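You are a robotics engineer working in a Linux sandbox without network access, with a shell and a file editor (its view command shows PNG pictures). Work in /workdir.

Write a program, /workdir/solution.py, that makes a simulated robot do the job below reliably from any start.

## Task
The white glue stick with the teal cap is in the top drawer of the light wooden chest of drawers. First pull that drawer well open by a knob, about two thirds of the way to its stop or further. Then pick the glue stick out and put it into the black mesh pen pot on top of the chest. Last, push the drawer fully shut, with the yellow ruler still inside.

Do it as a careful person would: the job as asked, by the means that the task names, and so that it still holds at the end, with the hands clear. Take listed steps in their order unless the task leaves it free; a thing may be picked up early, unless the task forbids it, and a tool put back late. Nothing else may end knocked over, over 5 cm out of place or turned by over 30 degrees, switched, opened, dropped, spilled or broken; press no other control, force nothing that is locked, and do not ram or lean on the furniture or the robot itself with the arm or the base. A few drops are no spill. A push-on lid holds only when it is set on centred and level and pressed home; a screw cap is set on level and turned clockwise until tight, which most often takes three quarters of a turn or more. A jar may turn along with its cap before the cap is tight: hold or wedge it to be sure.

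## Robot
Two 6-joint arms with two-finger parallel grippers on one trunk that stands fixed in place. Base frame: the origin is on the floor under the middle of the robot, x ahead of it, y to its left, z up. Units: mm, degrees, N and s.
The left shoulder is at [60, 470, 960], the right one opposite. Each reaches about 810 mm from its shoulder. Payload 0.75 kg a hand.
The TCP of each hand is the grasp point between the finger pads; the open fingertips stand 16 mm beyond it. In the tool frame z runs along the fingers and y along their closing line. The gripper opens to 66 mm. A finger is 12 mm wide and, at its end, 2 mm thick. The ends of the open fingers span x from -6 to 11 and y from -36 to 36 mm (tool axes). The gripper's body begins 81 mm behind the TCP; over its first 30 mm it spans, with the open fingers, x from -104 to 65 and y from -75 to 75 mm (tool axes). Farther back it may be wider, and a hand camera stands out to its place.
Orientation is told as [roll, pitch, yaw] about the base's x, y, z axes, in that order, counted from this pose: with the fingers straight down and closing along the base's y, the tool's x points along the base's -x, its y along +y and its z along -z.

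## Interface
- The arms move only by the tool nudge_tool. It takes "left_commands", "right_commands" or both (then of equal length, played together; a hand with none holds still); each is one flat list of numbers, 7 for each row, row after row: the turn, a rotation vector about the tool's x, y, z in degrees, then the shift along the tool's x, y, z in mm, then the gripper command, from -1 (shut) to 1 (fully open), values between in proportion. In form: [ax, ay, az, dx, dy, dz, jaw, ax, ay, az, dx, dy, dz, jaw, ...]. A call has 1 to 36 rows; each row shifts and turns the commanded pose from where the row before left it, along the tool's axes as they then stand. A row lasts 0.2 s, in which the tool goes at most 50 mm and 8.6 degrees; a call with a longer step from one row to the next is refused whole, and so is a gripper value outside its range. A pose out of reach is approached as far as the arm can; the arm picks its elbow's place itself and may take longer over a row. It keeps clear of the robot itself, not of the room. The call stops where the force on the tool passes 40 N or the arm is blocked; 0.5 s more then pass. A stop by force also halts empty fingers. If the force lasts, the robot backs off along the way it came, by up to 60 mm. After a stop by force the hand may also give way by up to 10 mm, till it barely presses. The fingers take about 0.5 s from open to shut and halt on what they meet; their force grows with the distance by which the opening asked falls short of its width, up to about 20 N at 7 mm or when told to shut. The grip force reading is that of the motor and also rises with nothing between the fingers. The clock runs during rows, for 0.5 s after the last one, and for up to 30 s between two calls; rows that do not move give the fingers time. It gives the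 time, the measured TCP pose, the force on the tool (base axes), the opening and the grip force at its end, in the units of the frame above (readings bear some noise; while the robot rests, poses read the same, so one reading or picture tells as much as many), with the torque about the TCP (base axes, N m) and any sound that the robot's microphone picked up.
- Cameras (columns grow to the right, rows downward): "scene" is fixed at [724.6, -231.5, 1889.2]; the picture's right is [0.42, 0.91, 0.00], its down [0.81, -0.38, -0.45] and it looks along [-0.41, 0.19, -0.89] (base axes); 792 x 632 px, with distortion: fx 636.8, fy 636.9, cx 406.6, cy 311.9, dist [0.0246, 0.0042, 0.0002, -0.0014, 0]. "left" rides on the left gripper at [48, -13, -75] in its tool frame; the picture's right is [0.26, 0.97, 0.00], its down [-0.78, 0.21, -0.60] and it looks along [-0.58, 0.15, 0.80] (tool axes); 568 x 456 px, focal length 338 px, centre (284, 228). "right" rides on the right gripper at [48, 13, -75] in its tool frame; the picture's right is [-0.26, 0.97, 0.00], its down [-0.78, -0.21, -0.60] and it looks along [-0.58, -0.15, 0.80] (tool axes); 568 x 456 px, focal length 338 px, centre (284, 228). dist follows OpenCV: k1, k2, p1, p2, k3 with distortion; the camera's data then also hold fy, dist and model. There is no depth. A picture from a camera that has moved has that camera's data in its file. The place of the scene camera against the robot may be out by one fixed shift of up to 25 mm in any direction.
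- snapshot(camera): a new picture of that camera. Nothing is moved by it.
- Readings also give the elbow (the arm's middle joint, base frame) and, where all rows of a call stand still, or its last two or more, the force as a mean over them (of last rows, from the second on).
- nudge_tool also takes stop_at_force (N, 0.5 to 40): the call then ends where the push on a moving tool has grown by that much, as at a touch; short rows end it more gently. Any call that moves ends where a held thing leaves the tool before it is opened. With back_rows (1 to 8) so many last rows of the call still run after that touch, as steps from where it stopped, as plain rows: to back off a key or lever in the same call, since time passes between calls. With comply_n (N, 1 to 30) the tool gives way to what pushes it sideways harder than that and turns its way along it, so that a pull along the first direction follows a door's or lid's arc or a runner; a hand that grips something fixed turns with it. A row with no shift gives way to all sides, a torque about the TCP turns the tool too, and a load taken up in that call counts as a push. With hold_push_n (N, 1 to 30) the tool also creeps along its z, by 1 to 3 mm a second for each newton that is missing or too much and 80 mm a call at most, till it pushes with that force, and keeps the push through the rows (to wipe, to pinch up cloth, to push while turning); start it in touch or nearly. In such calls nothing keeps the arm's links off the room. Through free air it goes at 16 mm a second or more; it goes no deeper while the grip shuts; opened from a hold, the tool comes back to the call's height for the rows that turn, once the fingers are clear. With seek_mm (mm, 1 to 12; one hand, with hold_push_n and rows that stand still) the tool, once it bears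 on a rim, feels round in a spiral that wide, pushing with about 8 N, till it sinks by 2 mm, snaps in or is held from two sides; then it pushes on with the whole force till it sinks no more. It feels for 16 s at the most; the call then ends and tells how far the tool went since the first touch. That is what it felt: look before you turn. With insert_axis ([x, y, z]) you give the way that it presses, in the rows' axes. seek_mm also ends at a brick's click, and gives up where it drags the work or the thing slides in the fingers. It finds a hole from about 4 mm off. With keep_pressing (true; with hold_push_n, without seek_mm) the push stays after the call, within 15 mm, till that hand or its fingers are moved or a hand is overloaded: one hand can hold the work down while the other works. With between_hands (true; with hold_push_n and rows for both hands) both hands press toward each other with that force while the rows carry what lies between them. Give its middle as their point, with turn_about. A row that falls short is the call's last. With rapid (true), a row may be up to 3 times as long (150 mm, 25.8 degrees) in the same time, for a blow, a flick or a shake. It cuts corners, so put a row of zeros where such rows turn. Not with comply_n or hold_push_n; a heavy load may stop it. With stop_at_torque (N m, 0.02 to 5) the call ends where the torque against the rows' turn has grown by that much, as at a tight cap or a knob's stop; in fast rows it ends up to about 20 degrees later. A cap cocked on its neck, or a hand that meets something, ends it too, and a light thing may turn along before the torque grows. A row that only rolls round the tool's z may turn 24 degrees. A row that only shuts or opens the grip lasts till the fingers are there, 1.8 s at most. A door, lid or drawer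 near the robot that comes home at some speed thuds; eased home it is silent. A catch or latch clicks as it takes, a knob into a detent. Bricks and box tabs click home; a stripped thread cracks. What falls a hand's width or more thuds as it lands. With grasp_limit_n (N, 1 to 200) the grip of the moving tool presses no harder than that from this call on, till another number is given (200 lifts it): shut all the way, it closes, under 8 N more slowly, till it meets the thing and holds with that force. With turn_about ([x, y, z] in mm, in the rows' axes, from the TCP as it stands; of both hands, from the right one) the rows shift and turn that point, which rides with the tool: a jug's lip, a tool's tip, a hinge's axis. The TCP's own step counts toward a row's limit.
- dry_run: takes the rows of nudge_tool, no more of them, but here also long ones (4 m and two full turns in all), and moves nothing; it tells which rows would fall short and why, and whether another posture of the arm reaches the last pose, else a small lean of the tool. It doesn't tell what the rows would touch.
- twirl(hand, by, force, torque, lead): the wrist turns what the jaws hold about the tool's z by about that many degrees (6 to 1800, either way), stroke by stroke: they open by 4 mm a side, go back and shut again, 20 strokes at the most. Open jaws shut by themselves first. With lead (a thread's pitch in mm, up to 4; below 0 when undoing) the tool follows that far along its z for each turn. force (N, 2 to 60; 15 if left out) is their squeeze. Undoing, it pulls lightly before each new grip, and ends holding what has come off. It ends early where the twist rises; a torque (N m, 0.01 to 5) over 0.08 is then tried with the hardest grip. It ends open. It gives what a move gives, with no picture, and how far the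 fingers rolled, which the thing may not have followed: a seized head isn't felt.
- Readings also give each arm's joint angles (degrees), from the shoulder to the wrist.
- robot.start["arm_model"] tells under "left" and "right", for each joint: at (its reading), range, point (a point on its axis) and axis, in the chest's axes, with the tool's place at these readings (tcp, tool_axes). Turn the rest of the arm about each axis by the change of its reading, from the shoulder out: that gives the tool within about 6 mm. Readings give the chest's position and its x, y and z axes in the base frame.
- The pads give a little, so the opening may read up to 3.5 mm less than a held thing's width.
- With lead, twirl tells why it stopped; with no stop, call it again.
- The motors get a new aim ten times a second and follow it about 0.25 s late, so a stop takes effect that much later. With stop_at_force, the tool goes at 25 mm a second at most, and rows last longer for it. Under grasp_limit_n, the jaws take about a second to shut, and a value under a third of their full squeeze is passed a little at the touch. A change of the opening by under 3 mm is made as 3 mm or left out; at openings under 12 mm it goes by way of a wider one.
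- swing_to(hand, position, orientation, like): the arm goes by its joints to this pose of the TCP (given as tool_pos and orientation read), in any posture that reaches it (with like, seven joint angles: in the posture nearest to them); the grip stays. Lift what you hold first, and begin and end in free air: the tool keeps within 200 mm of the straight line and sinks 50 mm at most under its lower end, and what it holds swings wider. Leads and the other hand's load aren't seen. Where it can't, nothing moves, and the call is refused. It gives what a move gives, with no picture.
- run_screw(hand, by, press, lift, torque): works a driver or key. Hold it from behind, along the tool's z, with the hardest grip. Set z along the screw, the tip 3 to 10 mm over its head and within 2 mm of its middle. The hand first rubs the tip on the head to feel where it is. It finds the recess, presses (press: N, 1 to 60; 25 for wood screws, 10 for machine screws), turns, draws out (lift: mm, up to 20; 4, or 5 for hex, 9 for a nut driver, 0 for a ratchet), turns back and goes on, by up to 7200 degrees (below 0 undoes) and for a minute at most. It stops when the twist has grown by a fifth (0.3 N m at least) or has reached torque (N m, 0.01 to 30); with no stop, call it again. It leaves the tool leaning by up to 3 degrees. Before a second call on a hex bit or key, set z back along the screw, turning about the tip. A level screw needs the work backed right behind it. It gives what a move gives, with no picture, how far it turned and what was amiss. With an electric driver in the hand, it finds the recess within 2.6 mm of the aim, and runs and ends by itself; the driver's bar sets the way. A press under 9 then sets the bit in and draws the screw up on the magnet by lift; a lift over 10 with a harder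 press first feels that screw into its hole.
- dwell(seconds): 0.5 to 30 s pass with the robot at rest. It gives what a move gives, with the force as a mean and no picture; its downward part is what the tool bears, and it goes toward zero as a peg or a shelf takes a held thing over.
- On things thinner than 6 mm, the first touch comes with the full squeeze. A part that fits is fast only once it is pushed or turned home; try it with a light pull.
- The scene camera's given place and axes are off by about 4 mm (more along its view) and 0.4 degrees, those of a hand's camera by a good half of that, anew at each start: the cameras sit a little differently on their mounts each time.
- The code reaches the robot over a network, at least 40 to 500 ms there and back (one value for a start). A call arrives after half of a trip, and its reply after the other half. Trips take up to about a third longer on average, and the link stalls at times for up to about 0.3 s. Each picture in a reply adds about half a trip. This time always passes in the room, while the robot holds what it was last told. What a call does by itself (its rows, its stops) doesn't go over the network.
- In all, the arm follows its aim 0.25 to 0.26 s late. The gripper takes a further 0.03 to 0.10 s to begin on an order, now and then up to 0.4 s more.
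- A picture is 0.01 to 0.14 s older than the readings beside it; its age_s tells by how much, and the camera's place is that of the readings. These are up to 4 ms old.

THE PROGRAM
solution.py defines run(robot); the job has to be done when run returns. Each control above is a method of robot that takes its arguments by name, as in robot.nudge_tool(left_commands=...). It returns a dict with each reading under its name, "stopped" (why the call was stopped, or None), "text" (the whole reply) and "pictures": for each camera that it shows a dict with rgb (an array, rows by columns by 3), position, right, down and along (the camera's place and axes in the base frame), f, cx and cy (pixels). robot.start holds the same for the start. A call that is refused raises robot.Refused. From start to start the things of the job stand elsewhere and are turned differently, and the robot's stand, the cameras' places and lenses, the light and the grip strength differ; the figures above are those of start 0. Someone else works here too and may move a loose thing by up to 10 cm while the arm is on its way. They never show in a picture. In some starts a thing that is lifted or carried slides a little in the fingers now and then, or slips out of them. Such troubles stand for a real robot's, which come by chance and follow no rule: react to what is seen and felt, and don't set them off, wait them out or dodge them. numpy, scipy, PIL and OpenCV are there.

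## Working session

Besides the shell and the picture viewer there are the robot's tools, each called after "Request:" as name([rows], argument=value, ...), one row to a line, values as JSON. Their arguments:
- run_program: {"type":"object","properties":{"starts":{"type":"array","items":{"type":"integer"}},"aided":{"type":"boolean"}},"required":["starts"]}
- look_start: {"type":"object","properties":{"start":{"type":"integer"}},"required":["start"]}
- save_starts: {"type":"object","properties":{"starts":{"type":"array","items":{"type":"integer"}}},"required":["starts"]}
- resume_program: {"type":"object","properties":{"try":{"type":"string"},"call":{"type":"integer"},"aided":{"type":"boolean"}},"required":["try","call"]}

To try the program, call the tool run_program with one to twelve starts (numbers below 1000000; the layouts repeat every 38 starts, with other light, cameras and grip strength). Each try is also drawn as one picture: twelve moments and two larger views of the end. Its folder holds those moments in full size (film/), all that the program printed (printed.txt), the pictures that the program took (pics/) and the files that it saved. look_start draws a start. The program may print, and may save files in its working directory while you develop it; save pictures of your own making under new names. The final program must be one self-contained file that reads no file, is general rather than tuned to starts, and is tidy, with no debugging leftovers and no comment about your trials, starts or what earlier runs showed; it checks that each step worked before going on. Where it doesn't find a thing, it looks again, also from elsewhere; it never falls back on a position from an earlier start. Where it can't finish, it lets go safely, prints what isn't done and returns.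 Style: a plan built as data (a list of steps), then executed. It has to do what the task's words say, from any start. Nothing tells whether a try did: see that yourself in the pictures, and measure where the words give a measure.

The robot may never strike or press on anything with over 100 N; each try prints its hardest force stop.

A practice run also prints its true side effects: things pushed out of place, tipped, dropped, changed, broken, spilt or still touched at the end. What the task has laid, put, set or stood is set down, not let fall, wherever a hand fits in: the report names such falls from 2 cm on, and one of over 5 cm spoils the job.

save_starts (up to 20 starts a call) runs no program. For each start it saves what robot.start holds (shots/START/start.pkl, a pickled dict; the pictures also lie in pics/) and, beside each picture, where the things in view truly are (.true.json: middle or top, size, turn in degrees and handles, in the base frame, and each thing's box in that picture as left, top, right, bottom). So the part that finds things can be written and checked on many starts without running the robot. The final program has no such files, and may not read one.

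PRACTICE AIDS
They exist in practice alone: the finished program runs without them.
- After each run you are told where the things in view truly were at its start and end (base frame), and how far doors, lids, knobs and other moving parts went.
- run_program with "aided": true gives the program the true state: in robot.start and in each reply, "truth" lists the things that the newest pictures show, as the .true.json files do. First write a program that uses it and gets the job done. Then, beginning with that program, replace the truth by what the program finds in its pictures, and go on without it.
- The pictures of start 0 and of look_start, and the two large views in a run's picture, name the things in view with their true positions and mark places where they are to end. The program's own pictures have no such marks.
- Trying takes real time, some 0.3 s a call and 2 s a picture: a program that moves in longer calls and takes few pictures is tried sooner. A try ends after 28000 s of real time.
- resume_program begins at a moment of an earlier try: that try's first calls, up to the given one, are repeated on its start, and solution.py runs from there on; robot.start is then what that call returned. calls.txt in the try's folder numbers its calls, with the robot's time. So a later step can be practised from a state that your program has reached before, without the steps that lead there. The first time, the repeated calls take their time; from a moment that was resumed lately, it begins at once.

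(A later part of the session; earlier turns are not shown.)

```bash
cd /workdir && cat src/40_job.py
```

```text
# ---------------------------------------------------------------- the job

WELL_OPEN, FIRST_OPENING, SHUT = 240.0, 275.0, 3.0


class Job:
    """The steps of the task, and the checks that go with them."""

    def __init__(self, robot):
        self.robot, self.room = robot, Room()
        self.arms = [Arm(robot, side, self.room) for side in ("left", "right")]
        self.arms[0].other, self.arms[1].other = self.arms[::-1]
        self.pictures, self.scene_belief = robot.start["pictures"], None
        self.widest, self.stalls, self.widenings = DRAWER_TRAVEL, 0, 0
        self.planner, self.picked_at, self.hidden_pot = None, None, None

    # Looking.

    def snapshot(self, camera):
        return self.robot.snapshot(camera=camera)["pictures"][camera]

    def scene_picture(self, raw, camera):
        """A picture of the scene camera, in which the arms are left out."""
        covered = np.zeros(raw["rgb"].shape[:2], np.uint8)
        for arm in self.arms:
            centres, radii = arm.spheres(arm.joints, arm.width)
            sizes = (radii + arm.margin(arm.joints) / 2) * raw["f"] / camera.depth(centres)
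            for pixel, size in zip(camera.project(centres).astype(int).tolist(), sizes):
                cv2.circle(covered, pixel, int(np.clip(size, 1, 500)), 1, -1)
        return Picture(raw["rgb"], 1 - covered.astype(np.float32))

    def look_over(self, raw=None):
        """A view from the scene camera; it also corrects the drawer's opening."""
        raw, room = raw or self.snapshot("scene"), self.room
        told = Camera.of(raw)

        def camera(numbers):
            return told.nudged(numbers).inside(*chest_frame(numbers[6:]))

        expected = camera(self.scene_belief.mean)
        chest = ChestOutline(expected.place, room.opening)
        match = EdgeMatch(self.scene_picture(raw, expected), lambda numbers: (camera(numbers), chest.at(numbers[9])),
                          self.scene_belief.joined([room.opening], [room.opening_spread + 2]), 900)
        if match.score < GOOD_MATCH:
            return View(expected, match.picture)
        room.note_opening(match.belief.mean[9], np.sqrt(match.belief.cov[9, 9]) + 1)
        return View(camera(match.belief.mean), match.picture)

    def view_of(self, arm, target, distance, slope=50):
        """A view of a point by a hand's camera, from about this far and this steeply, or None."""
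        heading, tilt, roll = combinations(range(0, 360, 15), range(-30, 76, 15), range(-60, 61, 30)).T
        axes = about(2, heading) @ about(1, -tilt) @ about(2, roll) @ np.diag([-1, 1, -1])
        mount = arm.mount()
        eye = target - distance * axes @ unit(mount.axes[2] - 0.25 * mount.axes[1])
        pose = eye - axes @ mount.place, axes
        joints = arm.solve(*pose)
        in_sight = ~hidden(np.tile(target, (len(eye), 1)), eye, chest_boxes(self.room.opening))
        fit = in_sight & (arm.ease(pose, arm.width) > 5)
        if fit.any():
            fit[fit] = arm.clearance(joints[fit], other_joints=arm.other.home) > arm.margin(arm.joints) + 10
        if not fit.any():
            return None
        cost = np.linalg.norm((joints - arm.joints) * (1, 1, 1, 0.5, 0.5, 0.5), axis=1) + 3 * np.abs(
            np.degrees(np.arcsin(unit(eye - target)[:, 2])) - slope)
        self.park(arm.other)
        arm.travel(joints[np.where(fit, cost, np.inf).argmin()])
        return arm.look()

    def close_views(self, targets):
        """Views of targets, each with a distance and a slope, by the nearer hand that gets there."""
        for target, distance, slope in targets:
            shoulders = self.room.from_base(np.array([arm.linkage.shoulder for arm in self.arms]))
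            for nearest in np.argsort(np.linalg.norm(shoulders - target, axis=1)):
                if view := self.view_of(self.arms[nearest], np.array(target, float), distance, slope):
                    yield view
                    break

    def views_around(self, targets):
        """Views of more and more places: from the scene camera, then from the hands."""
        yield self.look_over()
        if any([self.park(arm) for arm in self.arms]):
            yield self.look_over()
        yield from self.close_views(targets)

    def see_pot(self, view):
        """Notes where a view shows the pot, and tells whether it does."""
        spot = find_pot(view, self.room.pot) if view and view.sure else None
        if spot is not None:
            self.room.pot = spot
        return spot is not None

    def see_stick(self, view):
        """Notes where a view shows the stick, and tells whether it does."""
        room = self.room
        guesses = [(quality + 0.1 * is_standing(stick), stick)
                   for quality, stick in stick_guesses(view, room.opening, room.pot)
                   if room.has_place_for(stick) and (in_drawer(stick) or self.picked_at is not None)]
        quality, stick = max(guesses, key=lambda guess: guess[0], default=(0, None))
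        if quality > 0.6:
            room.stick = sharpened(view, [stick], (5, 5, 4), 2, 4, chest_boxes(room.opening))[1]
        return quality > 0.6

    # Finding things.

    def find_chest(self):
        """Places the chest by the scene picture; the hands' pictures decide between the likely places."""
        pictures, room = self.pictures, self.room
        told = Camera.of(pictures["scene"])
        room.origin, room.axes = np.zeros(3), np.eye(3)
        picture, plate = self.scene_picture(pictures["scene"], told), plate_outline(told.place)
        mounted = EdgeMatch(picture, lambda x: (told.nudged(x), plate), Belief.around(0, [0.3] * 3 + [11] * 3))

        def match_near(place):
            shut = ChestOutline(told.inside(*chest_frame(place)).place, 0).at(0)
            return EdgeMatch(picture, lambda x: (told.nudged(x).inside(*chest_frame(x[6:])), shut),
                             mounted.belief.joined(place, [15, 15, 2]))

        for arm in self.arms:
            arm.calibrate_mount(pictures[arm.side])
        rough = [match_near(guess) for guess in chest_guesses(told.nudged(mounted.belief.mean), picture)]
        ranked = []
        for match in sorted(rough, key=lambda match: -match.score):
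            place = match.belief.mean[6:]
            if len(ranked) < 4 and all((np.abs(place - other.mean[6:]) > (30, 30, 3)).any() for _, other in ranked):
                match = match_near(place)
                room.origin, room.axes = chest_frame(match.belief.mean[6:])
                seen = [arm.match(pictures[arm.side], arm.belief).score for arm in self.arms]
                ranked.append((match.score + np.maximum(seen, 0).sum(), match.belief))
        score, belief = max(ranked, key=lambda entry: entry[0])
        if score < 4 * GOOD_MATCH:
            for arm in self.arms:
                arm.send(arm.linkage.between(arm.aim, arm.aim - (0, 4, 0, 0, 4, 0), 15))
            self.pictures = {camera: self.snapshot(camera) for camera in pictures}
            raise Failure("the pictures do not show it")
        room.origin, room.axes = chest_frame(belief.mean[6:])
        self.scene_belief, self.widest = belief, room.widest_opening()
        for arm in self.arms:
            arm.look(pictures[arm.side])
            arm.choose_home()

    def find_pot(self):
        if not any(map(self.see_pot, self.views_around([((-100, v, TOP_Z), 420, 60) for v in (-250, 0, 250)]))):
            raise Failure("the pictures do not show it")

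    def find_stick(self):
        self.room.stick = None
        front = self.room.opening + FACE_BACK
        places = [(u, v, 800, slope) for u, slope in ((front / 2, 65), (-80, 25)) for v in (-200, 200)]
        if self.picked_at is not None:
            places.insert(0, (*self.room.pot, POT_RIM, 65))
        if not any(map(self.see_stick, self.views_around([(place[:3], 380, place[3]) for place in places]))):
            if self.room.opening < self.widest - 25:
                self.pull_to(self.widest - 12)
            raise Failure("the pictures do not show it")

    # The drawer.

    def park(self, arm):
        """Takes an arm home; tells whether it had to move."""
        if away := not arm.is_home():
            arm.travel(arm.home)
        return away

    def grip_knob(self, arm, knob, axes):
        def hold(back):
            return backed(knob_pose(knob, self.room.opening, axes), back)

        self.park(arm.other)
        arm.grip(JAW_MAX)
        if arm.doubt(arm.solve(*hold(STAND_OFF))) > 14:
            self.view_of(arm, knob_centres(self.room.opening)[knob], 300)
        arm.travel(arm.solve(*hold(STAND_OFF)))
        for back, within in ((35, 3), (0, 1.5)):
            if not arm.look().sure and back:
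                raise Failure("the hand's camera does not show the chest")
            arm.slide(*hold(back), pace=8, within=within)
        arm.grip(0)
        if not arm.holds(KNOB_RADIUS):
            raise Failure("the fingers missed the knob")

    def drag(self, arm, goal, overrun):
        """Moves the held drawer to an opening and slowly on by overrun. Tells whether it met a stop there."""
        room, way = self.room, np.sign(goal - self.room.opening)
        (track, axes), gliding, lag_in_glide, halts = arm.pose(arm.aim), False, ARM_GIVE + 10, 0
        room.opening_spread = np.hypot(room.opening_spread, 0.04 * (goal - room.opening) + 3 * way)
        while (left := way * (goal - room.opening)) > 4 - overrun and halts < 3:
            hand, step = arm.pose()[0], np.clip(left - 22, 8, 50)
            along = arm.pose(arm.aim)[0][0] + way * np.linspace(0, step, 3 + int(step / (7 if step > 15 else 3)))[1:]
            lead = way * arm.give(DRAWER_FORCE * OUT)
            path = arm.solve(np.column_stack([along, track[1] + lead[1] * np.minimum((along - hand[0]) / lead[0], 1),
                                              np.full(len(along), track[2])]), axes)
            if arm.linkage.slack(path).min() < -6:
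                return False
            went = arm.send(path, **({"stop_at_force": 15} if gliding and overrun and left < 25 else {}))
            moved, lag = way * (arm.pose()[0][0] - hand[0]), way * (arm.pose(arm.aim)[0][0] - arm.pose()[0][0])
            room.opening, room.latched = room.opening + way * moved, way < 0 and (room.latched or arm.heard_click)
            gliding, halts = went and moved > 0.6 * step, halts + (not went)
            lag_in_glide = lag if gliding else lag_in_glide
            if not arm.holds(KNOB_RADIUS):
                room.opening_spread = 25.0
            at_end = not went and left - moved < 12 and (way > 0 or room.latched)
            if at_end or lag > lag_in_glide + 16 or not arm.holds(KNOB_RADIUS):
                return left - moved < 25
        return False

    def stroke(self, goal, overrun):
        """Takes the drawer by a knob as near to an opening as one hold allows. Tells whether it met a stop there."""
        arm, knob, axes, reach = plan_stroke(self.arms, self.room.opening, goal)
        self.grip_knob(arm, knob, axes)
        stopped = self.drag(arm, reach, overrun * (reach == goal))
        arm.relax()
        arm.grip(JAW_MAX)
        arm.slide(*backed(arm.pose(), 45))
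        arm.withdraw()
        if stopped and self.room.latched:
            self.room.note_opening(0, 1)
        elif not arm.look().sure:
            self.look_over()
        return stopped and reach == goal

    def pull_to(self, goal):
        """Opens the drawer so far, or till it meets the robot or its stop."""
        self.room.stick = None
        for _ in range(3):
            if goal >= self.widest:
                if self.stroke(max(self.widest, self.room.opening + 5), overrun=35):
                    self.widest, self.stalls = self.room.opening, self.stalls + 1
                    return
            elif self.room.opening < goal - 15:
                self.stroke(goal, overrun=0)

    def open_drawer(self):
        self.pull_to(FIRST_OPENING if self.widest < WELL_OPEN + 25 else min(FIRST_OPENING, self.widest - 20))

    def is_open(self):
        """Where the robot's plate is in the drawer's way, less will do once it has stalled there."""
        return self.room.opening > WELL_OPEN - 18 * min(self.stalls, 2)

    def shut_drawer(self):
        self.stroke(0.0, overrun=20)

    def is_shut(self):
        return self.is_in_pot() and self.room.opening < SHUT

    # The glue stick.

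    def free_spots(self, view):
        """Spots on the drawer's floor, clear of its walls, on which a view shows nothing."""
        opening = self.room.opening
        spots = combinations(np.arange(opening + FACE_BACK - 70, 40, -35), range(-270, 271, 45), (BOX_FLOOR,))
        return spots[bare(view, spots, chest_boxes(opening)), :2]

    def worth_if_widest(self, spots):
        """The worth of the best plan for the stick if the drawer were as far open as it goes."""
        room, (opening, stick) = self.room, (self.room.opening, self.room.stick)
        shift = (self.widest - opening) * OUT
        room.opening, room.stick = self.widest, stick + shift
        worth = Planner(self.arms, room.pot, spots + shift[:2]).choose(room.stick)[1]
        room.opening, room.stick = opening, stick
        return worth

    def pick(self):
        room = self.room
        for arm in self.arms:
            self.park(arm)
        spots = self.free_spots(self.look_over())
        self.planner = Planner(self.arms, room.pot, spots)
        grasp, worth = self.planner.choose(room.stick)
        if (worth < POOR and in_drawer(room.stick) and room.opening < self.widest - 12 and self.widenings < 2
                and (grasp is None or self.worth_if_widest(spots) > worth + 6)):
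            self.widenings += 1
            return self.pull_to(self.widest)
        if grasp is None:
            any(self.see_stick(view) for view in self.close_views([(room.stick.mean(0), 260, 50)]))
            raise Failure("there is no room for the hand round it")
        self.take(grasp)

    def take(self, grasp):
        arm, room, planned = grasp.arm, self.room, self.room.stick

        def follow(view):
            """Tells whether the view shows the stick where it was planned for."""
            score, stick = sharpened(view, [room.stick], (4, 4, 4), 2, 4, chest_boxes(room.opening))
            seen = self.see_stick(view)
            if np.abs(room.stick - planned).max() > 20:
                raise Failure("it is no longer where it was")
            if score > GOOD_STICK_MATCH and not seen:
                room.stick = stick
            return seen or score > GOOD_STICK_MATCH

        arm.grip(JAW_MAX)
        if view := self.view_of(arm, np.linspace(*planned, 6)[1], 240):
            follow(view)
        grasp = Grasp(room.stick, arm, grasp.width, grasp.depth, grasp.angle, grasp.stand_off)
        if np.isinf(grasp.worth):
            raise Failure("seen from close by, there is no room for that grasp")
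        arm.grip(grasp.width)
        arm.enter(backed(grasp.pose(room.stick), grasp.stand_off))
        for back, within in ((LEAST_STAND_OFF, 3), (0, 2), (0, 2)):
            if not follow(arm.look()) and back:
                room.stick = None
                raise Failure("the hand's camera does not show it")
            place, axes = backed(grasp.pose(room.stick), back)
            if np.linalg.norm(place - arm.pose()[0]) > within:
                arm.slide(place, axes, pace=6, within=within)
        arm.grip(0)
        if not arm.holds(STICK_RADIUS):
            raise Failure("the fingers missed it")
        self.picked_at, arm.load, room.holder, room.stick = room.stick, grasp.load, arm, None
        arm.look()
        arm.withdraw()

    def put(self):
        arm, room = self.room.holder, self.room
        view, waiting = arm.look(), arm.joints
        if not (self.see_pot(self.look_over()) or self.see_pot(view)):
            self.find_pot()
        worth, way = plan_into_pot(arm, arm.load, room.pot)
        if worth < POOR:
            relay_worth, stick = self.planner.by_relay(arm, arm.load)
            if relay_worth > worth:
                return self.set_aside(arm, stick)
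        if np.isinf(worth):
            raise Failure("the pot is out of reach")
        arm.travel(arm.solve(*way(arm.load, room.pot)[0]))
        view, planned = arm.look(), room.pot
        if not (self.see_pot(self.look_over()) or self.see_pot(view)):
            # The arm may be hiding it: it counts as there once it shows at the same spot with the arm away.
            if self.hidden_pot is None or np.linalg.norm(room.pot - self.hidden_pot) > 6:
                self.hidden_pot = room.pot
                return arm.travel(waiting)
        if np.linalg.norm(room.pot - planned) > 15:
            raise Failure("the pot has been moved")
        self.set_down(arm, way(arm.load, room.pot), RELEASE_WIDTH, within=4)
        self.park(arm)
        arm.grip(JAW_MAX)
        self.find_pot()
        self.find_stick()

    def set_aside(self, arm, stick):
        worth, way = plan_onto_floor(arm, arm.load, stick)
        if np.isinf(worth):
            raise Failure("there is no room to set it down")
        arm.enter(way(arm.load)[0])
        arm.look()
        self.set_down(arm, way(arm.load), PICK_WIDTHS[1], within=4)
        self.find_stick()

    def set_down(self, arm, way, width, within):
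        """Takes the load from the first pose down to the second, opens the fingers so wide and draws back."""
        if arm.ease((np.array([pose[0] for pose in way]), np.array([pose[1] for pose in way])), width,
                    ignore=["load"]).min() < LEAST_EASE - 1:
            raise Failure("things have shifted, and the way down is no longer free")
        arm.slide(*way[0], within=6)
        arm.slide(*way[1], pace=6, within=within)
        place, axes = arm.pose()
        self.room.stick, self.room.holder, arm.load = place + arm.load @ axes.T, None, None
        arm.grip(width)
        arm.withdraw()

    def is_in_pot(self):
        return self.room.in_pot(self.room.stick)

    # Ending and mending.

    def clear_hands(self):
        for arm in self.arms:
            self.park(arm)
        view = self.look_over()
        self.see_pot(view)
        self.see_stick(view)

    def is_done(self):
        return self.is_shut() and all(arm.is_home() for arm in self.arms)

    def recover(self):
        """Frees the hands after a step that went wrong; a stick that is still held stays held."""
        room = self.room
        try:
            for arm in self.arms if self.scene_belief else []:
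                arm.troubles += [] if arm.is_home() else [arm.joints]
                if arm.load is None and arm.jaw == -1:
                    arm.relax()
                    arm.grip(min(JAW_MAX, max(RELEASE_WIDTH, arm.width + 20)))
                    room.opening_spread += 3
                arm.withdraw()
        finally:
            if room.holder and room.holder.load is None:
                room.holder = None

    def give_up(self):
        """Sets a stick that is still held down where it came from, and takes the arms home."""
        if self.room.holder:
            self.set_aside(self.room.holder, self.picked_at)
        for arm in self.arms if self.scene_belief else []:
            self.park(arm)
```

```bash
cd /workdir && cat src/10_head.py src/90_run.py devlog.py
```

```text
"""Open the top drawer, move the glue stick from it into the pen pot, and shut the drawer.

Places are kept in the chest's frame: its origin is on the floor, midway under the two knobs of the
shut top drawer; u points the way the drawers open, v to the right of someone facing them, z up.
The arms truly stand a few degrees off their readings, so every picture from a hand is first matched
to an edge model of the chest. That gives the joints' errors and the drawer's opening.
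Units: mm, degrees and N.
"""
import collections
import functools
import itertools

import cv2
import numpy as np
from scipy.optimize import least_squares
from scipy.sparse.csgraph import dijkstra
from scipy.spatial.distance import cdist
from scipy.spatial.transform import Rotation

OUT, SIDEWAYS, UP = np.eye(3)

# The chest of drawers.
TOP_FRONT, TOP_BACK, TOP_HALF, TOP_UNDER, TOP_Z, CEILING = -9.0, -459.0, 400.0, 882.0, 900.0, 864.0
FACE_U, FACE_BACK, FACE_HALF, FACE_LOW, FACE_HIGH = -23.0, -41.0, 387.0, 693.0, 876.0
BOX_HALF, BOX_WALL, BOX_FLOOR, BOX_RIM, BOX_BACK = 359.0, 12.0, 730.0, 846.0, -420.0
KNOB_V, KNOB_RADIUS, DRAWER_TRAVEL, DRAWER_FORCE = 201.0, 17.0, 343.0, 18.0
KNOB_PROFILE = [(-3.0, 16.2), (1.7, KNOB_RADIUS), (7.2, 13.2)]
KNOB_HEIGHTS, SEAM_HEIGHTS = (786.0, 597.0, 395.0, 181.0), (694.0, 500.0, 290.0, 72.0)

# The pen pot and the glue stick.
POT_RADIUS, POT_FLOOR, POT_RIM = 40.0, 905.0, 998.0
ROOM_OF_POT = np.array([(TOP_BACK, -TOP_HALF, TOP_Z), (TOP_FRONT, TOP_HALF, POT_RIM)])
STICK_LENGTH, STICK_RADIUS, CAP_LENGTH = 97.0, 12.2, 38.0

# The robot: the plate that carries the arms, the rest of its body (base frame), and the hands (tool frame).
PLATE = np.array([[-242.0, -600.0, 773.0], [174.0, 600.0, 835.0]])
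BODY = np.array([PLATE + [[-10], [10]], [(-60, 370, 835), (140, 570, 1000)], [(-60, -570, 835), (140, -370, 1000)],
                 [(-260, -600, 835), (-120, 600, 2000)]])
JAW_MAX, TIP_Z = 66.0, 16.0

# A picture shows the chest, or a near stick, where about so many points of its outline lie on edges.
GOOD_MATCH, GOOD_STICK_MATCH = 20, 15


class Failure(Exception):
    """A step that did not work and cannot be mended."""


# ---------------------------------------------------------------- geometry

def unit(vectors):
    return vectors / np.linalg.norm(vectors, axis=-1, keepdims=True)


def dot(vectors, others):
    return np.einsum("...i,...i", vectors, others)


def about(axis, degrees):
    """Rotation matrices about coordinate axis 0, 1 or 2, for one angle or an array of them."""
    angle = np.radians(degrees)
    i, j = (axis + 1) % 3, (axis + 2) % 3
    matrix = np.zeros(np.shape(angle) + (3, 3))
    matrix[..., axis, axis] = 1
    matrix[..., i, i] = matrix[..., j, j] = np.cos(angle)
    matrix[..., j, i] = np.sin(angle)
    matrix[..., i, j] = -np.sin(angle)
    return matrix


def spin(vector):
    return Rotation.from_rotvec(vector, degrees=True).as_matrix()


def spin_of(matrix):
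    return Rotation.from_matrix(matrix).as_rotvec(degrees=True)


def turned(matrices, vectors):
    return np.einsum("...ij,...j->...i", matrices, vectors)


def hand_axes(closing, pointing):
    """Tool axes, as columns, from the fingers' closing line and the way they point."""
    closing, pointing = np.broadcast_arrays(closing, pointing)
    return np.stack([np.cross(closing, pointing), closing, pointing], -1)


def straight(start, end, count):
    """Poses along a straight line, without the first."""
    share = np.arange(1, count + 1)[:, None] / count
    return start[0] + share * (end[0] - start[0]), start[1] @ spin(share * spin_of(start[1].T @ end[1]))


def combinations(*ranges):
    """Every choice of one number from each range, as rows."""
    return np.array(list(itertools.product(*ranges)), float)


def circle(centre, axis, radius, count=40):
    first = unit(np.cross(axis, UP if abs(axis[2]) < 0.9 else OUT))
    angle = np.linspace(0, 2 * np.pi, count, endpoint=False)[:, None]
    return centre + radius * (np.cos(angle) * first + np.sin(angle) * np.cross(axis, first))


def line(start, end, step=4.0):
    return np.linspace(start, end, max(3, int(np.linalg.norm(np.subtract(end, start)) / step)))


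def box_distance(points, boxes):
    """How far points are from the nearest of one or more boxes; below 0 inside."""
    parts, least = np.ascontiguousarray(np.moveaxis(points, -1, 0), np.float32), np.float32(np.inf)
    for box in np.reshape(boxes, (-1, 2, 3)).astype(np.float32):
        x, y, z = (np.maximum(low - part, part - high) for part, low, high in zip(parts, *box))
        outside = np.sqrt(np.maximum(x, 0) ** 2 + np.maximum(y, 0) ** 2 + np.maximum(z, 0) ** 2)
        least = np.minimum(least, outside + np.minimum(np.maximum(np.maximum(x, y), z), 0))
    return least


def segment_distance(points, start, end):
    along = end - start
    share = np.clip(dot(points - start, along) / dot(along, along), 0, 1)
    apart = points - start - share[..., None] * along
    return np.sqrt(dot(apart, apart))


def hidden(points, eye, boxes):
    """Which points lie behind one of the boxes, as seen from the eye."""
    if not len(boxes):
        return np.zeros(len(points), bool)
    ray = (eye - points)[:, None] + 1e-9
    low = (boxes[:, 0] + 0.7 - points[:, None]) / ray
    high = (boxes[:, 1] - 0.7 - points[:, None]) / ray
    enter, leave = np.minimum(low, high).max(2), np.maximum(low, high).min(2)
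    return ((enter < leave) & (leave > 0) & (enter < 1)).any(1)


# ---------------------------------------------------------------- shapes

class Outline:
    """The edges of a thing as points with their directions, and the boxes that may hide them."""

    def __init__(self, points, tangents, boxes):
        self.points, self.tangents, self.boxes = points, tangents, boxes

    @classmethod
    def of(cls, curves, boxes=()):
        return cls(np.vstack(curves), unit(np.vstack([np.gradient(curve, axis=0) for curve in curves])), boxes)


def silhouette(eye, centre, axis, profile, count=80):
    """The contour of a convex turned body, whose profile lists places along the axis with their radii."""
    sight = unit(centre - eye)
    normals = circle(np.zeros(3), sight, 1, 72)
    radial = unit(normals - np.outer(normals @ axis, axis) + 1e-9)
    corners = np.array([centre - eye + height * axis + radius * radial for height, radius in profile])
    outermost = ((corners * normals).sum(-1) / (corners @ sight)).argmax(0)
    loop = corners[outermost, np.arange(len(normals))][[*range(len(normals)), 0]]
    run = np.append(0, np.cumsum(np.linalg.norm(np.diff(loop / (loop @ sight)[:, None], axis=0), axis=1)))
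    return eye + np.column_stack([np.interp(np.arange(count) / count * run[-1], run, part) for part in loop.T])


def chest_frame(place):
    """Origin and axes, in the base frame, of a chest that stands at (x, y, heading)."""
    return np.array([place[0], place[1], 0]), about(2, place[2])


def knob_centres(opening):
    """The middles of the knobs' heads, from the top left one on."""
    return np.array([(opening * (z == KNOB_HEIGHTS[0]), v, z) for z in KNOB_HEIGHTS for v in (-KNOB_V, KNOB_V)])


def chest_boxes(opening):
    back = FACE_BACK + opening
    return np.array([
        [(TOP_BACK, -TOP_HALF, TOP_UNDER), (TOP_FRONT, TOP_HALF, TOP_Z)],
        [(TOP_BACK, -FACE_HALF, CEILING), (FACE_BACK, FACE_HALF, TOP_Z)],
        [(TOP_BACK, -FACE_HALF, 0), (FACE_U, FACE_HALF, SEAM_HEIGHTS[0])],
        [(TOP_BACK, -FACE_HALF, 0), (FACE_BACK, -BOX_HALF, TOP_UNDER)],
        [(TOP_BACK, BOX_HALF, 0), (FACE_BACK, FACE_HALF, TOP_UNDER)],
        [(back, -FACE_HALF, FACE_LOW), (FACE_U + opening, FACE_HALF, FACE_HIGH)],
        [(BOX_BACK, -BOX_HALF, BOX_FLOOR - 20), (back, BOX_HALF, BOX_FLOOR)],
        [(back - BOX_WALL, -BOX_HALF, BOX_FLOOR), (back, BOX_HALF, BOX_RIM)],
        [(BOX_BACK + opening, -BOX_HALF, BOX_FLOOR), (BOX_BACK + BOX_WALL + opening, BOX_HALF, BOX_RIM)],
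        [(BOX_BACK, -BOX_HALF, BOX_FLOOR), (back, BOX_WALL - BOX_HALF, BOX_RIM)],
        [(BOX_BACK, BOX_HALF - BOX_WALL, BOX_FLOOR), (back, BOX_HALF, BOX_RIM)],
    ])


class ChestOutline:
    """The chest's edges as seen from near the eye, with the top drawer at about this opening."""

    def __init__(self, eye, opening):
        def across(u, half, z):
            return line((u, -half, z), (u, half, z))

        knobs = [silhouette(eye, centre, OUT, KNOB_PROFILE) for centre in knob_centres(opening)]
        fixed = knobs[2:] + [across(FACE_U, FACE_HALF, z) for z in SEAM_HEIGHTS[:0:-1]]
        fixed += [across(u, TOP_HALF, z) for u, z in ((TOP_FRONT, TOP_Z), (TOP_FRONT, TOP_UNDER), (TOP_BACK, TOP_Z))]
        fixed += [across(FACE_BACK, BOX_HALF, z) for z in (TOP_UNDER, CEILING)]
        moving = [knob - opening * OUT for knob in knobs[:2]]
        moving += [across(u, FACE_HALF, z)
                   for u, z in ((FACE_U, FACE_HIGH), (FACE_U, FACE_LOW), (FACE_BACK, FACE_HIGH))]
        front, back, inner = FACE_BACK - BOX_WALL, BOX_BACK + BOX_WALL, BOX_HALF - BOX_WALL
        moving += [across(FACE_BACK, inner, BOX_RIM)]
        moving += [across(u, inner, z) for u in (front, back) for z in (BOX_RIM, BOX_FLOOR)]
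        for side in (-1, 1):
            top, face = side * TOP_HALF, side * FACE_HALF
            fixed += [line((TOP_FRONT, top, TOP_Z), (TOP_BACK, top, TOP_Z)),
                      line((TOP_FRONT, top, TOP_Z), (TOP_FRONT, top, TOP_UNDER), 2),
                      line((FACE_U, face, SEAM_HEIGHTS[-1]), (FACE_U, face, SEAM_HEIGHTS[0]))]
            moving += [line((FACE_U, face, FACE_LOW), (FACE_U, face, FACE_HIGH)),
                       line((FACE_U, face, FACE_HIGH), (FACE_BACK, face, FACE_HIGH), 2)]
            moving += [line((u, side * inner, BOX_FLOOR), (u, side * inner, BOX_RIM)) for u in (front, back)]
            moving += [line((front, side * v, z), (back, side * v, z))
                       for v, z in ((BOX_HALF, BOX_RIM), (inner, BOX_RIM), (inner, BOX_FLOOR))]
        self.shut = Outline.of(fixed + moving)
        self.slide = np.outer(np.arange(len(self.shut.points)) >= sum(map(len, fixed)), OUT)

    def at(self, opening):
        return Outline(self.shut.points + opening * self.slide, self.shut.tangents, chest_boxes(opening))


def plate_outline(eye):
    """The edges at which the robot's plate stands against the floor."""
    (x0, y0, z0), (x1, y1, z1) = PLATE
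    corners = [(x0, y0), (x1, y0), (x1, y1), (x0, y1)]
    edges = [line((*corners[k - 1], z), (*corners[k], z), 8) for k in range(4) for z in (z0, z1)]
    return Outline.of([edge for edge in edges if hidden(2 * edge - eye, eye, PLATE[None]).mean() < 0.5])


def pot_outline(centre):
    return Outline.of([circle(np.array([*centre, z]), UP, POT_RADIUS, 90) for z in (TOP_Z, POT_RIM)])


def standing_stick(spot, level):
    """A stick is given by its two ends: the top of its cap, and its foot."""
    return np.array([(*spot[:2], level + STICK_LENGTH), (*spot[:2], level)])


def lying_stick(cap_and_heading, level):
    u, v, heading = cap_and_heading
    ends = np.array([0, STICK_LENGTH]) - CAP_LENGTH / 2
    return (u, v, level + STICK_RADIUS) + np.outer(ends, about(2, heading)[:, 0])


def leaning_stick(spot, foot):
    """A stick that leans from its foot toward a spot in the mouth of the pot."""
    return foot + np.outer((STICK_LENGTH, 0), unit((*spot, POT_RIM) - foot))


def is_standing(stick):
    return stick[0, 2] - stick[1, 2] > STICK_LENGTH / 2


def in_drawer(stick):
    return stick[1, 2] < BOX_RIM


def stick_contour(eye, stick, length=STICK_LENGTH):
    """The contour of so much of a stick, counted from the top of its cap."""
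    profile = [(0, 3.7), (0.9, 9.8), (1.6, 11.5), (3.3, STICK_RADIUS), (length, STICK_RADIUS)]
    return silhouette(eye, stick[0], unit(stick[1] - stick[0]), profile, 120)


def stick_outline(eye, stick, boxes=()):
    """The contour of a stick, and the near side of the lines where its cap begins and ends."""
    axis = unit(stick[1] - stick[0])
    side, angle = unit(np.cross(axis, eye - stick[0])), np.linspace(-1.2, 1.2, 30)[:, None]
    arc = stick[0] + STICK_RADIUS * (np.cos(angle) * np.cross(side, axis) + np.sin(angle) * side)
    return Outline.of([stick_contour(eye, stick), arc + 2 * axis, arc + CAP_LENGTH * axis], boxes)


def finger_section(z, width):
    """Corners of the finger on the tool's +y side, cut across at z."""
    back = min(TIP_Z - z, 64)
    return np.array([(x, width / 2 + y, z) for x in (-1.1 - 0.38 * back, 8.7 + 0.24 * back)
                     for y in (0, 2 + 0.42 * min(back, 48))])


def finger_outline():
    """The edges of the open fingers that a hand's camera sees against the room."""
    corner = (-1.1, 33.0, 16.0)
    edges = [(corner, (7.4, 33.2, 16.4)), (corner, (-18.3, 37.7, -31.7)), ((8.5, 35.1, 16.0), (14.0, 46.2, -10.6))]
    return Outline.of([line(*edge, 1)[1:] * (1, side, 1) for edge in edges for side in (-1, 1)])


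@functools.cache
def hand_spheres(width):
    """Spheres that cover a hand with a safety margin, which is least at the fingertips."""
    parts = [(finger_section(z, width) * (1, side, 1), 1 + (TIP_Z - z) / 16)
             for z in (TIP_Z, 8, 0, -8, -16, -24, -34, -46, -62) for side in (-1, 1)]
    parts += [(combinations((-18, 22), range(-70, 71, 20), (-86,)), 14),
              (combinations((-98,), (-18, 18), (-113,)), 21),
              (combinations((-72,), (-18, 18), (-124,)), 21),
              (combinations((54,), (-13, 13), (-81,)), 19),
              (combinations((-20, 20), (-25, 25), (-115,)), 30),
              (combinations((-45,), (-15, 15), (-135,)), 30),
              (combinations((0,), (0,), (-140, -170, -200)), 45)]
    return np.vstack([p for p, _ in parts]), np.concatenate([np.full(len(p), float(r)) for p, r in parts])


# ---------------------------------------------------------------- the plan

Step = collections.namedtuple("Step", "name act is_done")
PLAN = [
    Step("find the chest of drawers", Job.find_chest, lambda job: job.scene_belief is not None),
    Step("find the pen pot", Job.find_pot, lambda job: job.room.pot is not None),
    Step("pull the drawer well open", Job.open_drawer, Job.is_open),
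    Step("find the glue stick", Job.find_stick, lambda job: job.room.stick is not None),
    Step("pick the glue stick out", Job.pick, lambda job: job.room.holder is not None),
    Step("put the glue stick into the pen pot", Job.put, Job.is_in_pot),
    Step("push the drawer fully shut", Job.shut_drawer, Job.is_shut),
    Step("take the hands clear", Job.clear_hands, Job.is_done),
]
MOST_TRIES = 9


def steps_left(job):
    """The steps after the last one whose result holds; so a mishap leads back to the step that mends it."""
    return PLAN[max((k + 1 for k, step in enumerate(PLAN) if step.is_done(job)), default=0):]


def run(robot):
    job, tries = Job(robot), collections.Counter()

    def attempt(name, act):
        try:
            act(job)
        except (Failure, robot.Refused) as failure:
            print(f"{name}: {failure}")
            return False
        return True

    while (left := steps_left(job)) and tries[left[0]] < MOST_TRIES:
        tries[left[0]] += 1
        if not attempt(left[0].name, left[0].act):
            attempt("free the hands", Job.recover)
    if left:
        attempt("let go", Job.give_up)
    print("Not done: " + "; ".join(step.name for step in left) if left else "Done.")
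# ---- development logging
import pickle, time, traceback, copy
np.set_printoptions(suppress=True, linewidth=220, precision=1)
LOG = []
SAB = [None, False]
TRACE = []
_print = print
def trace(*a): TRACE.append(' '.join(str(x) for x in a))
def print(*a, **k): trace('PRINT', *a); _print(*a, **k)
class Spy:
    def __init__(s, r): s.r = r; s.start = r.start; s.truth = r.start.get('truth') or []; s.n = 0; s.Refused = r.Refused; s.frame = None; s.seen = {}; s.note()
    def note(s):
        for t in s.truth:
            s.seen[t['name']] = t
            if t['name'] == 'top chest drawer' and s.frame is None:
                u = unit(np.array(t['axis'])); s.frame = np.array(t['handles']).mean(0) * (1, 1, 0) - u * t['now'], np.column_stack([u, np.cross(UP, u), UP])
    def at(s, name):
        for t in s.truth:
            if t['name'] == name and s.frame: return (np.array(t['centre']) - s.frame[0]) @ s.frame[1], t.get('tilt')
    def nudge_tool(s, **k):
        (key, rows), = [kv for kv in k.items() if kv[0].endswith('commands')]
        if SAB[0] is not None and any(a.load is not None and a.side in key for a in ARMS):
            cum = np.cumsum(np.linalg.norm(np.reshape(rows, (-1, 7))[:, 3:6], axis=1))
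            if cum[-1] < SAB[0]: SAB[0] -= cum[-1]
            else:
                n = int(np.argmax(cum >= SAB[0])) + 1; SAB[0] = None
                s.r.nudge_tool(**{key: rows[:7 * n]}); s.n += 1
                r = s.last = dict(s.r.nudge_tool(**{key: [0, 0, 0, 0, 0, 0, 0.2] * 4 + [0, 0, 0, 0, 0, 0, -1] * 4}), stopped='the held thing left the tool'); s.n += 1
                trace('SABOTAGE'); return r
        r = s.r.nudge_tool(**k); s.n += 1; s.last = r
        if r['stopped']: trace('   STOPPED', r['stopped'][:110])
        for l in r['text'].split('\n'):
            if not l.startswith(('time', 'left', 'right', 'chest', 'stop')) or 'out of reach' in l: trace('   SOUND', l[:160])
        return r
    def dwell(s, **k): s.n += 1; return s.r.dwell(**k)
    def snapshot(s, **k):
        r = s.r.snapshot(**k); s.n += 1; s.truth = r.get('truth') or []; s.raw = r['pictures'][k['camera']]; s.note(); return r
def tr(arm_or_job, name):
    for t in arm_or_job.robot.truth:
        if t['name'] == name: return t
def slim(raw): return {k: v for k, v in raw.items() if k != 'rgb'}
def state(room): return {k: (getattr(v, 'side', v)) for k, v in room.__dict__.items()}
def lshow(l): return None if l is None else f'{l[0]} ang {np.degrees(np.arctan2(l[0,0]-l[1,0], l[1,2]-l[0,2])):.0f}'
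_look, _send, _match, _over, _sp, _ss, _sl = Arm.look, Arm.send, Arm.match, Job.look_over, Job.see_pot, Job.see_stick, Arm.see_load
def look(self, raw=None):
    before = dict(side=self.side, belief=(self.belief.mean.copy(), self.belief.cov.copy()), room=state(self.room), width=self.width, load=self.load, joints=self.joints.copy(), at_look=self.joints_at_look.copy())
    p0 = self.pose(); self.scores = []
    v = _look(self, raw); p1 = self.pose(); d = tr(self, 'top chest drawer')
    LOG.append(dict(before, n=self.robot.n, raw=slim(raw or self.robot.raw), mount=self.mount_change.copy(), told=(self.told_mount.place, self.told_mount.axes), cam=(v.camera.place, v.camera.axes), after=self.belief.mean.copy(), opening=self.room.opening, truth=self.robot.truth, sure=v.sure, load_after=self.load))
    trace(f'  #{self.robot.n} look {self.side} scores {np.round(self.scores)} err {self.belief.mean} t {self.room.opening:.1f}+-{self.room.opening_spread:.1f} true {d and d["now"]} jump {p1[0]-p0[0]} at {p1[0]} doubt {self.doubt(self.joints):.0f}')
    if self.load is not None: trace(f'     load {lshow(before["load"])} -> {lshow(self.load)} centre {p1[0] + p1[1] @ self.load.mean(0)} tilt {np.degrees(np.arccos((p1[1] @ unit(self.load[0] - self.load[1]))[2] * .99999)):.0f} true {self.robot.at("glue stick")}')
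    return v
def over(self, raw=None):
    before = dict(side='scene', room=state(self.room)); v = _over(self, raw); d = tr(self, 'top chest drawer')
    LOG.append(dict(before, n=self.robot.n, raw=slim(raw or self.robot.raw), cam=(v.camera.place, v.camera.axes), opening=self.room.opening, truth=self.robot.truth, free=np.packbits(v.picture.free > 0.5)))
    trace(f'  #{self.robot.n} scene t {self.room.opening:.1f}+-{self.room.opening_spread:.1f} true {d and d["now"]}')
    return v
def sp(self, view):
    r = _sp(self, view); trace(f'     pot {r} {self.room.pot} true {self.robot.at("pen pot")}'); return r
def ss(self, view):
    r = _ss(self, view); s = self.room.stick; trace(f'     stick {r} {None if s is None else s.mean(0)} true {self.robot.at("glue stick")}'); return r
def match(self, raw, b):
    m = _match(self, raw, b); self.__dict__.setdefault('scores', []).append(m.score); return m
def send(self, path, **k):
    ok = _send(self, path, **k); r = self.robot.last; p = self.pose()
    trace(f'  #{self.robot.n} {self.side[0]} {len(path)} at {p[0]} lag {self.pose(self.aim)[0]-p[0]} q {self.joints.round().astype(int)} off {self.aim-self.joints} F {(np.array(r[self.side+"_force"])@self.room.axes).round().astype(int)} w {self.width} {r[self.side+"_gripper_force"]:.0f} T {r["time"]}')
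    return ok
Arm.look, Arm.send, Arm.match, Job.look_over, Job.see_pot, Job.see_stick = look, send, match, over, sp, ss
ARMS = []
_init = Arm.__init__
def init(self, *a): _init(self, *a); ARMS.append(self)
Arm.__init__ = init
def brief(y):
    if isinstance(y, Grasp): return f'Grasp({y.arm.side} w{y.width} d{y.depth} a{y.angle} s{y.stand_off:.0f} z{(y.axes[:,2]*10).round(1)} {y.worth:.0f})'
    if isinstance(y, (tuple, list)): return [brief(z) for z in y]
    if isinstance(y, np.ndarray) and y.shape == (3, 3): return (y[:, 2] * 10).round(1).tolist()
    if isinstance(y, np.ndarray): return y.round(1).tolist()
    if isinstance(y, float): return round(float(y), 1)
    if isinstance(y, (View, functools.partial)): return '.'
    return getattr(y, 'side', y)
def traced(f, name, args=True):
    def g(*a, **k):
        t0 = time.process_time()
        if args: trace('>', name, brief(a[1:]))
        r = f(*a, **k)
        if r is not None and not isinstance(r, View) or time.process_time() - t0 > 10: trace('<', name, str(brief(r))[:300], f'cpu {time.process_time()-t0:.1f}')
        return r
    g.__name__ = name
    return g
for name in 'find_chest find_pot find_stick view_of grip_knob drag stroke pull_to pick take put set_aside set_down clear_hands recover give_up'.split(): setattr(Job, name, traced(getattr(Job, name), name))
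Arm.withdraw = traced(Arm.withdraw, 'withdraw'); Arm.enter = traced(Arm.enter, 'enter'); Planner.choose = traced(Planner.choose, 'choose')
plan_stroke = traced(plan_stroke, 'plan_stroke', False)
PLAN = [Step(s.name, getattr(Job, s.act.__name__), s.is_done) for s in PLAN]
_run = run
def run(robot):
    spy = Spy(robot)
    if SAB[1]: SAB[0] = np.random.default_rng(int(abs(robot.start['pictures']['scene']['f']) * 1000)).uniform(*SAB[1]); trace('sab at', SAB[0])
    try: _run(spy)
    except BaseException: print(traceback.format_exc())
    open('trace.txt', 'w').write('\n'.join(TRACE) + '\n')
    pickle.dump(LOG, open('log.pkl', 'wb'))
```

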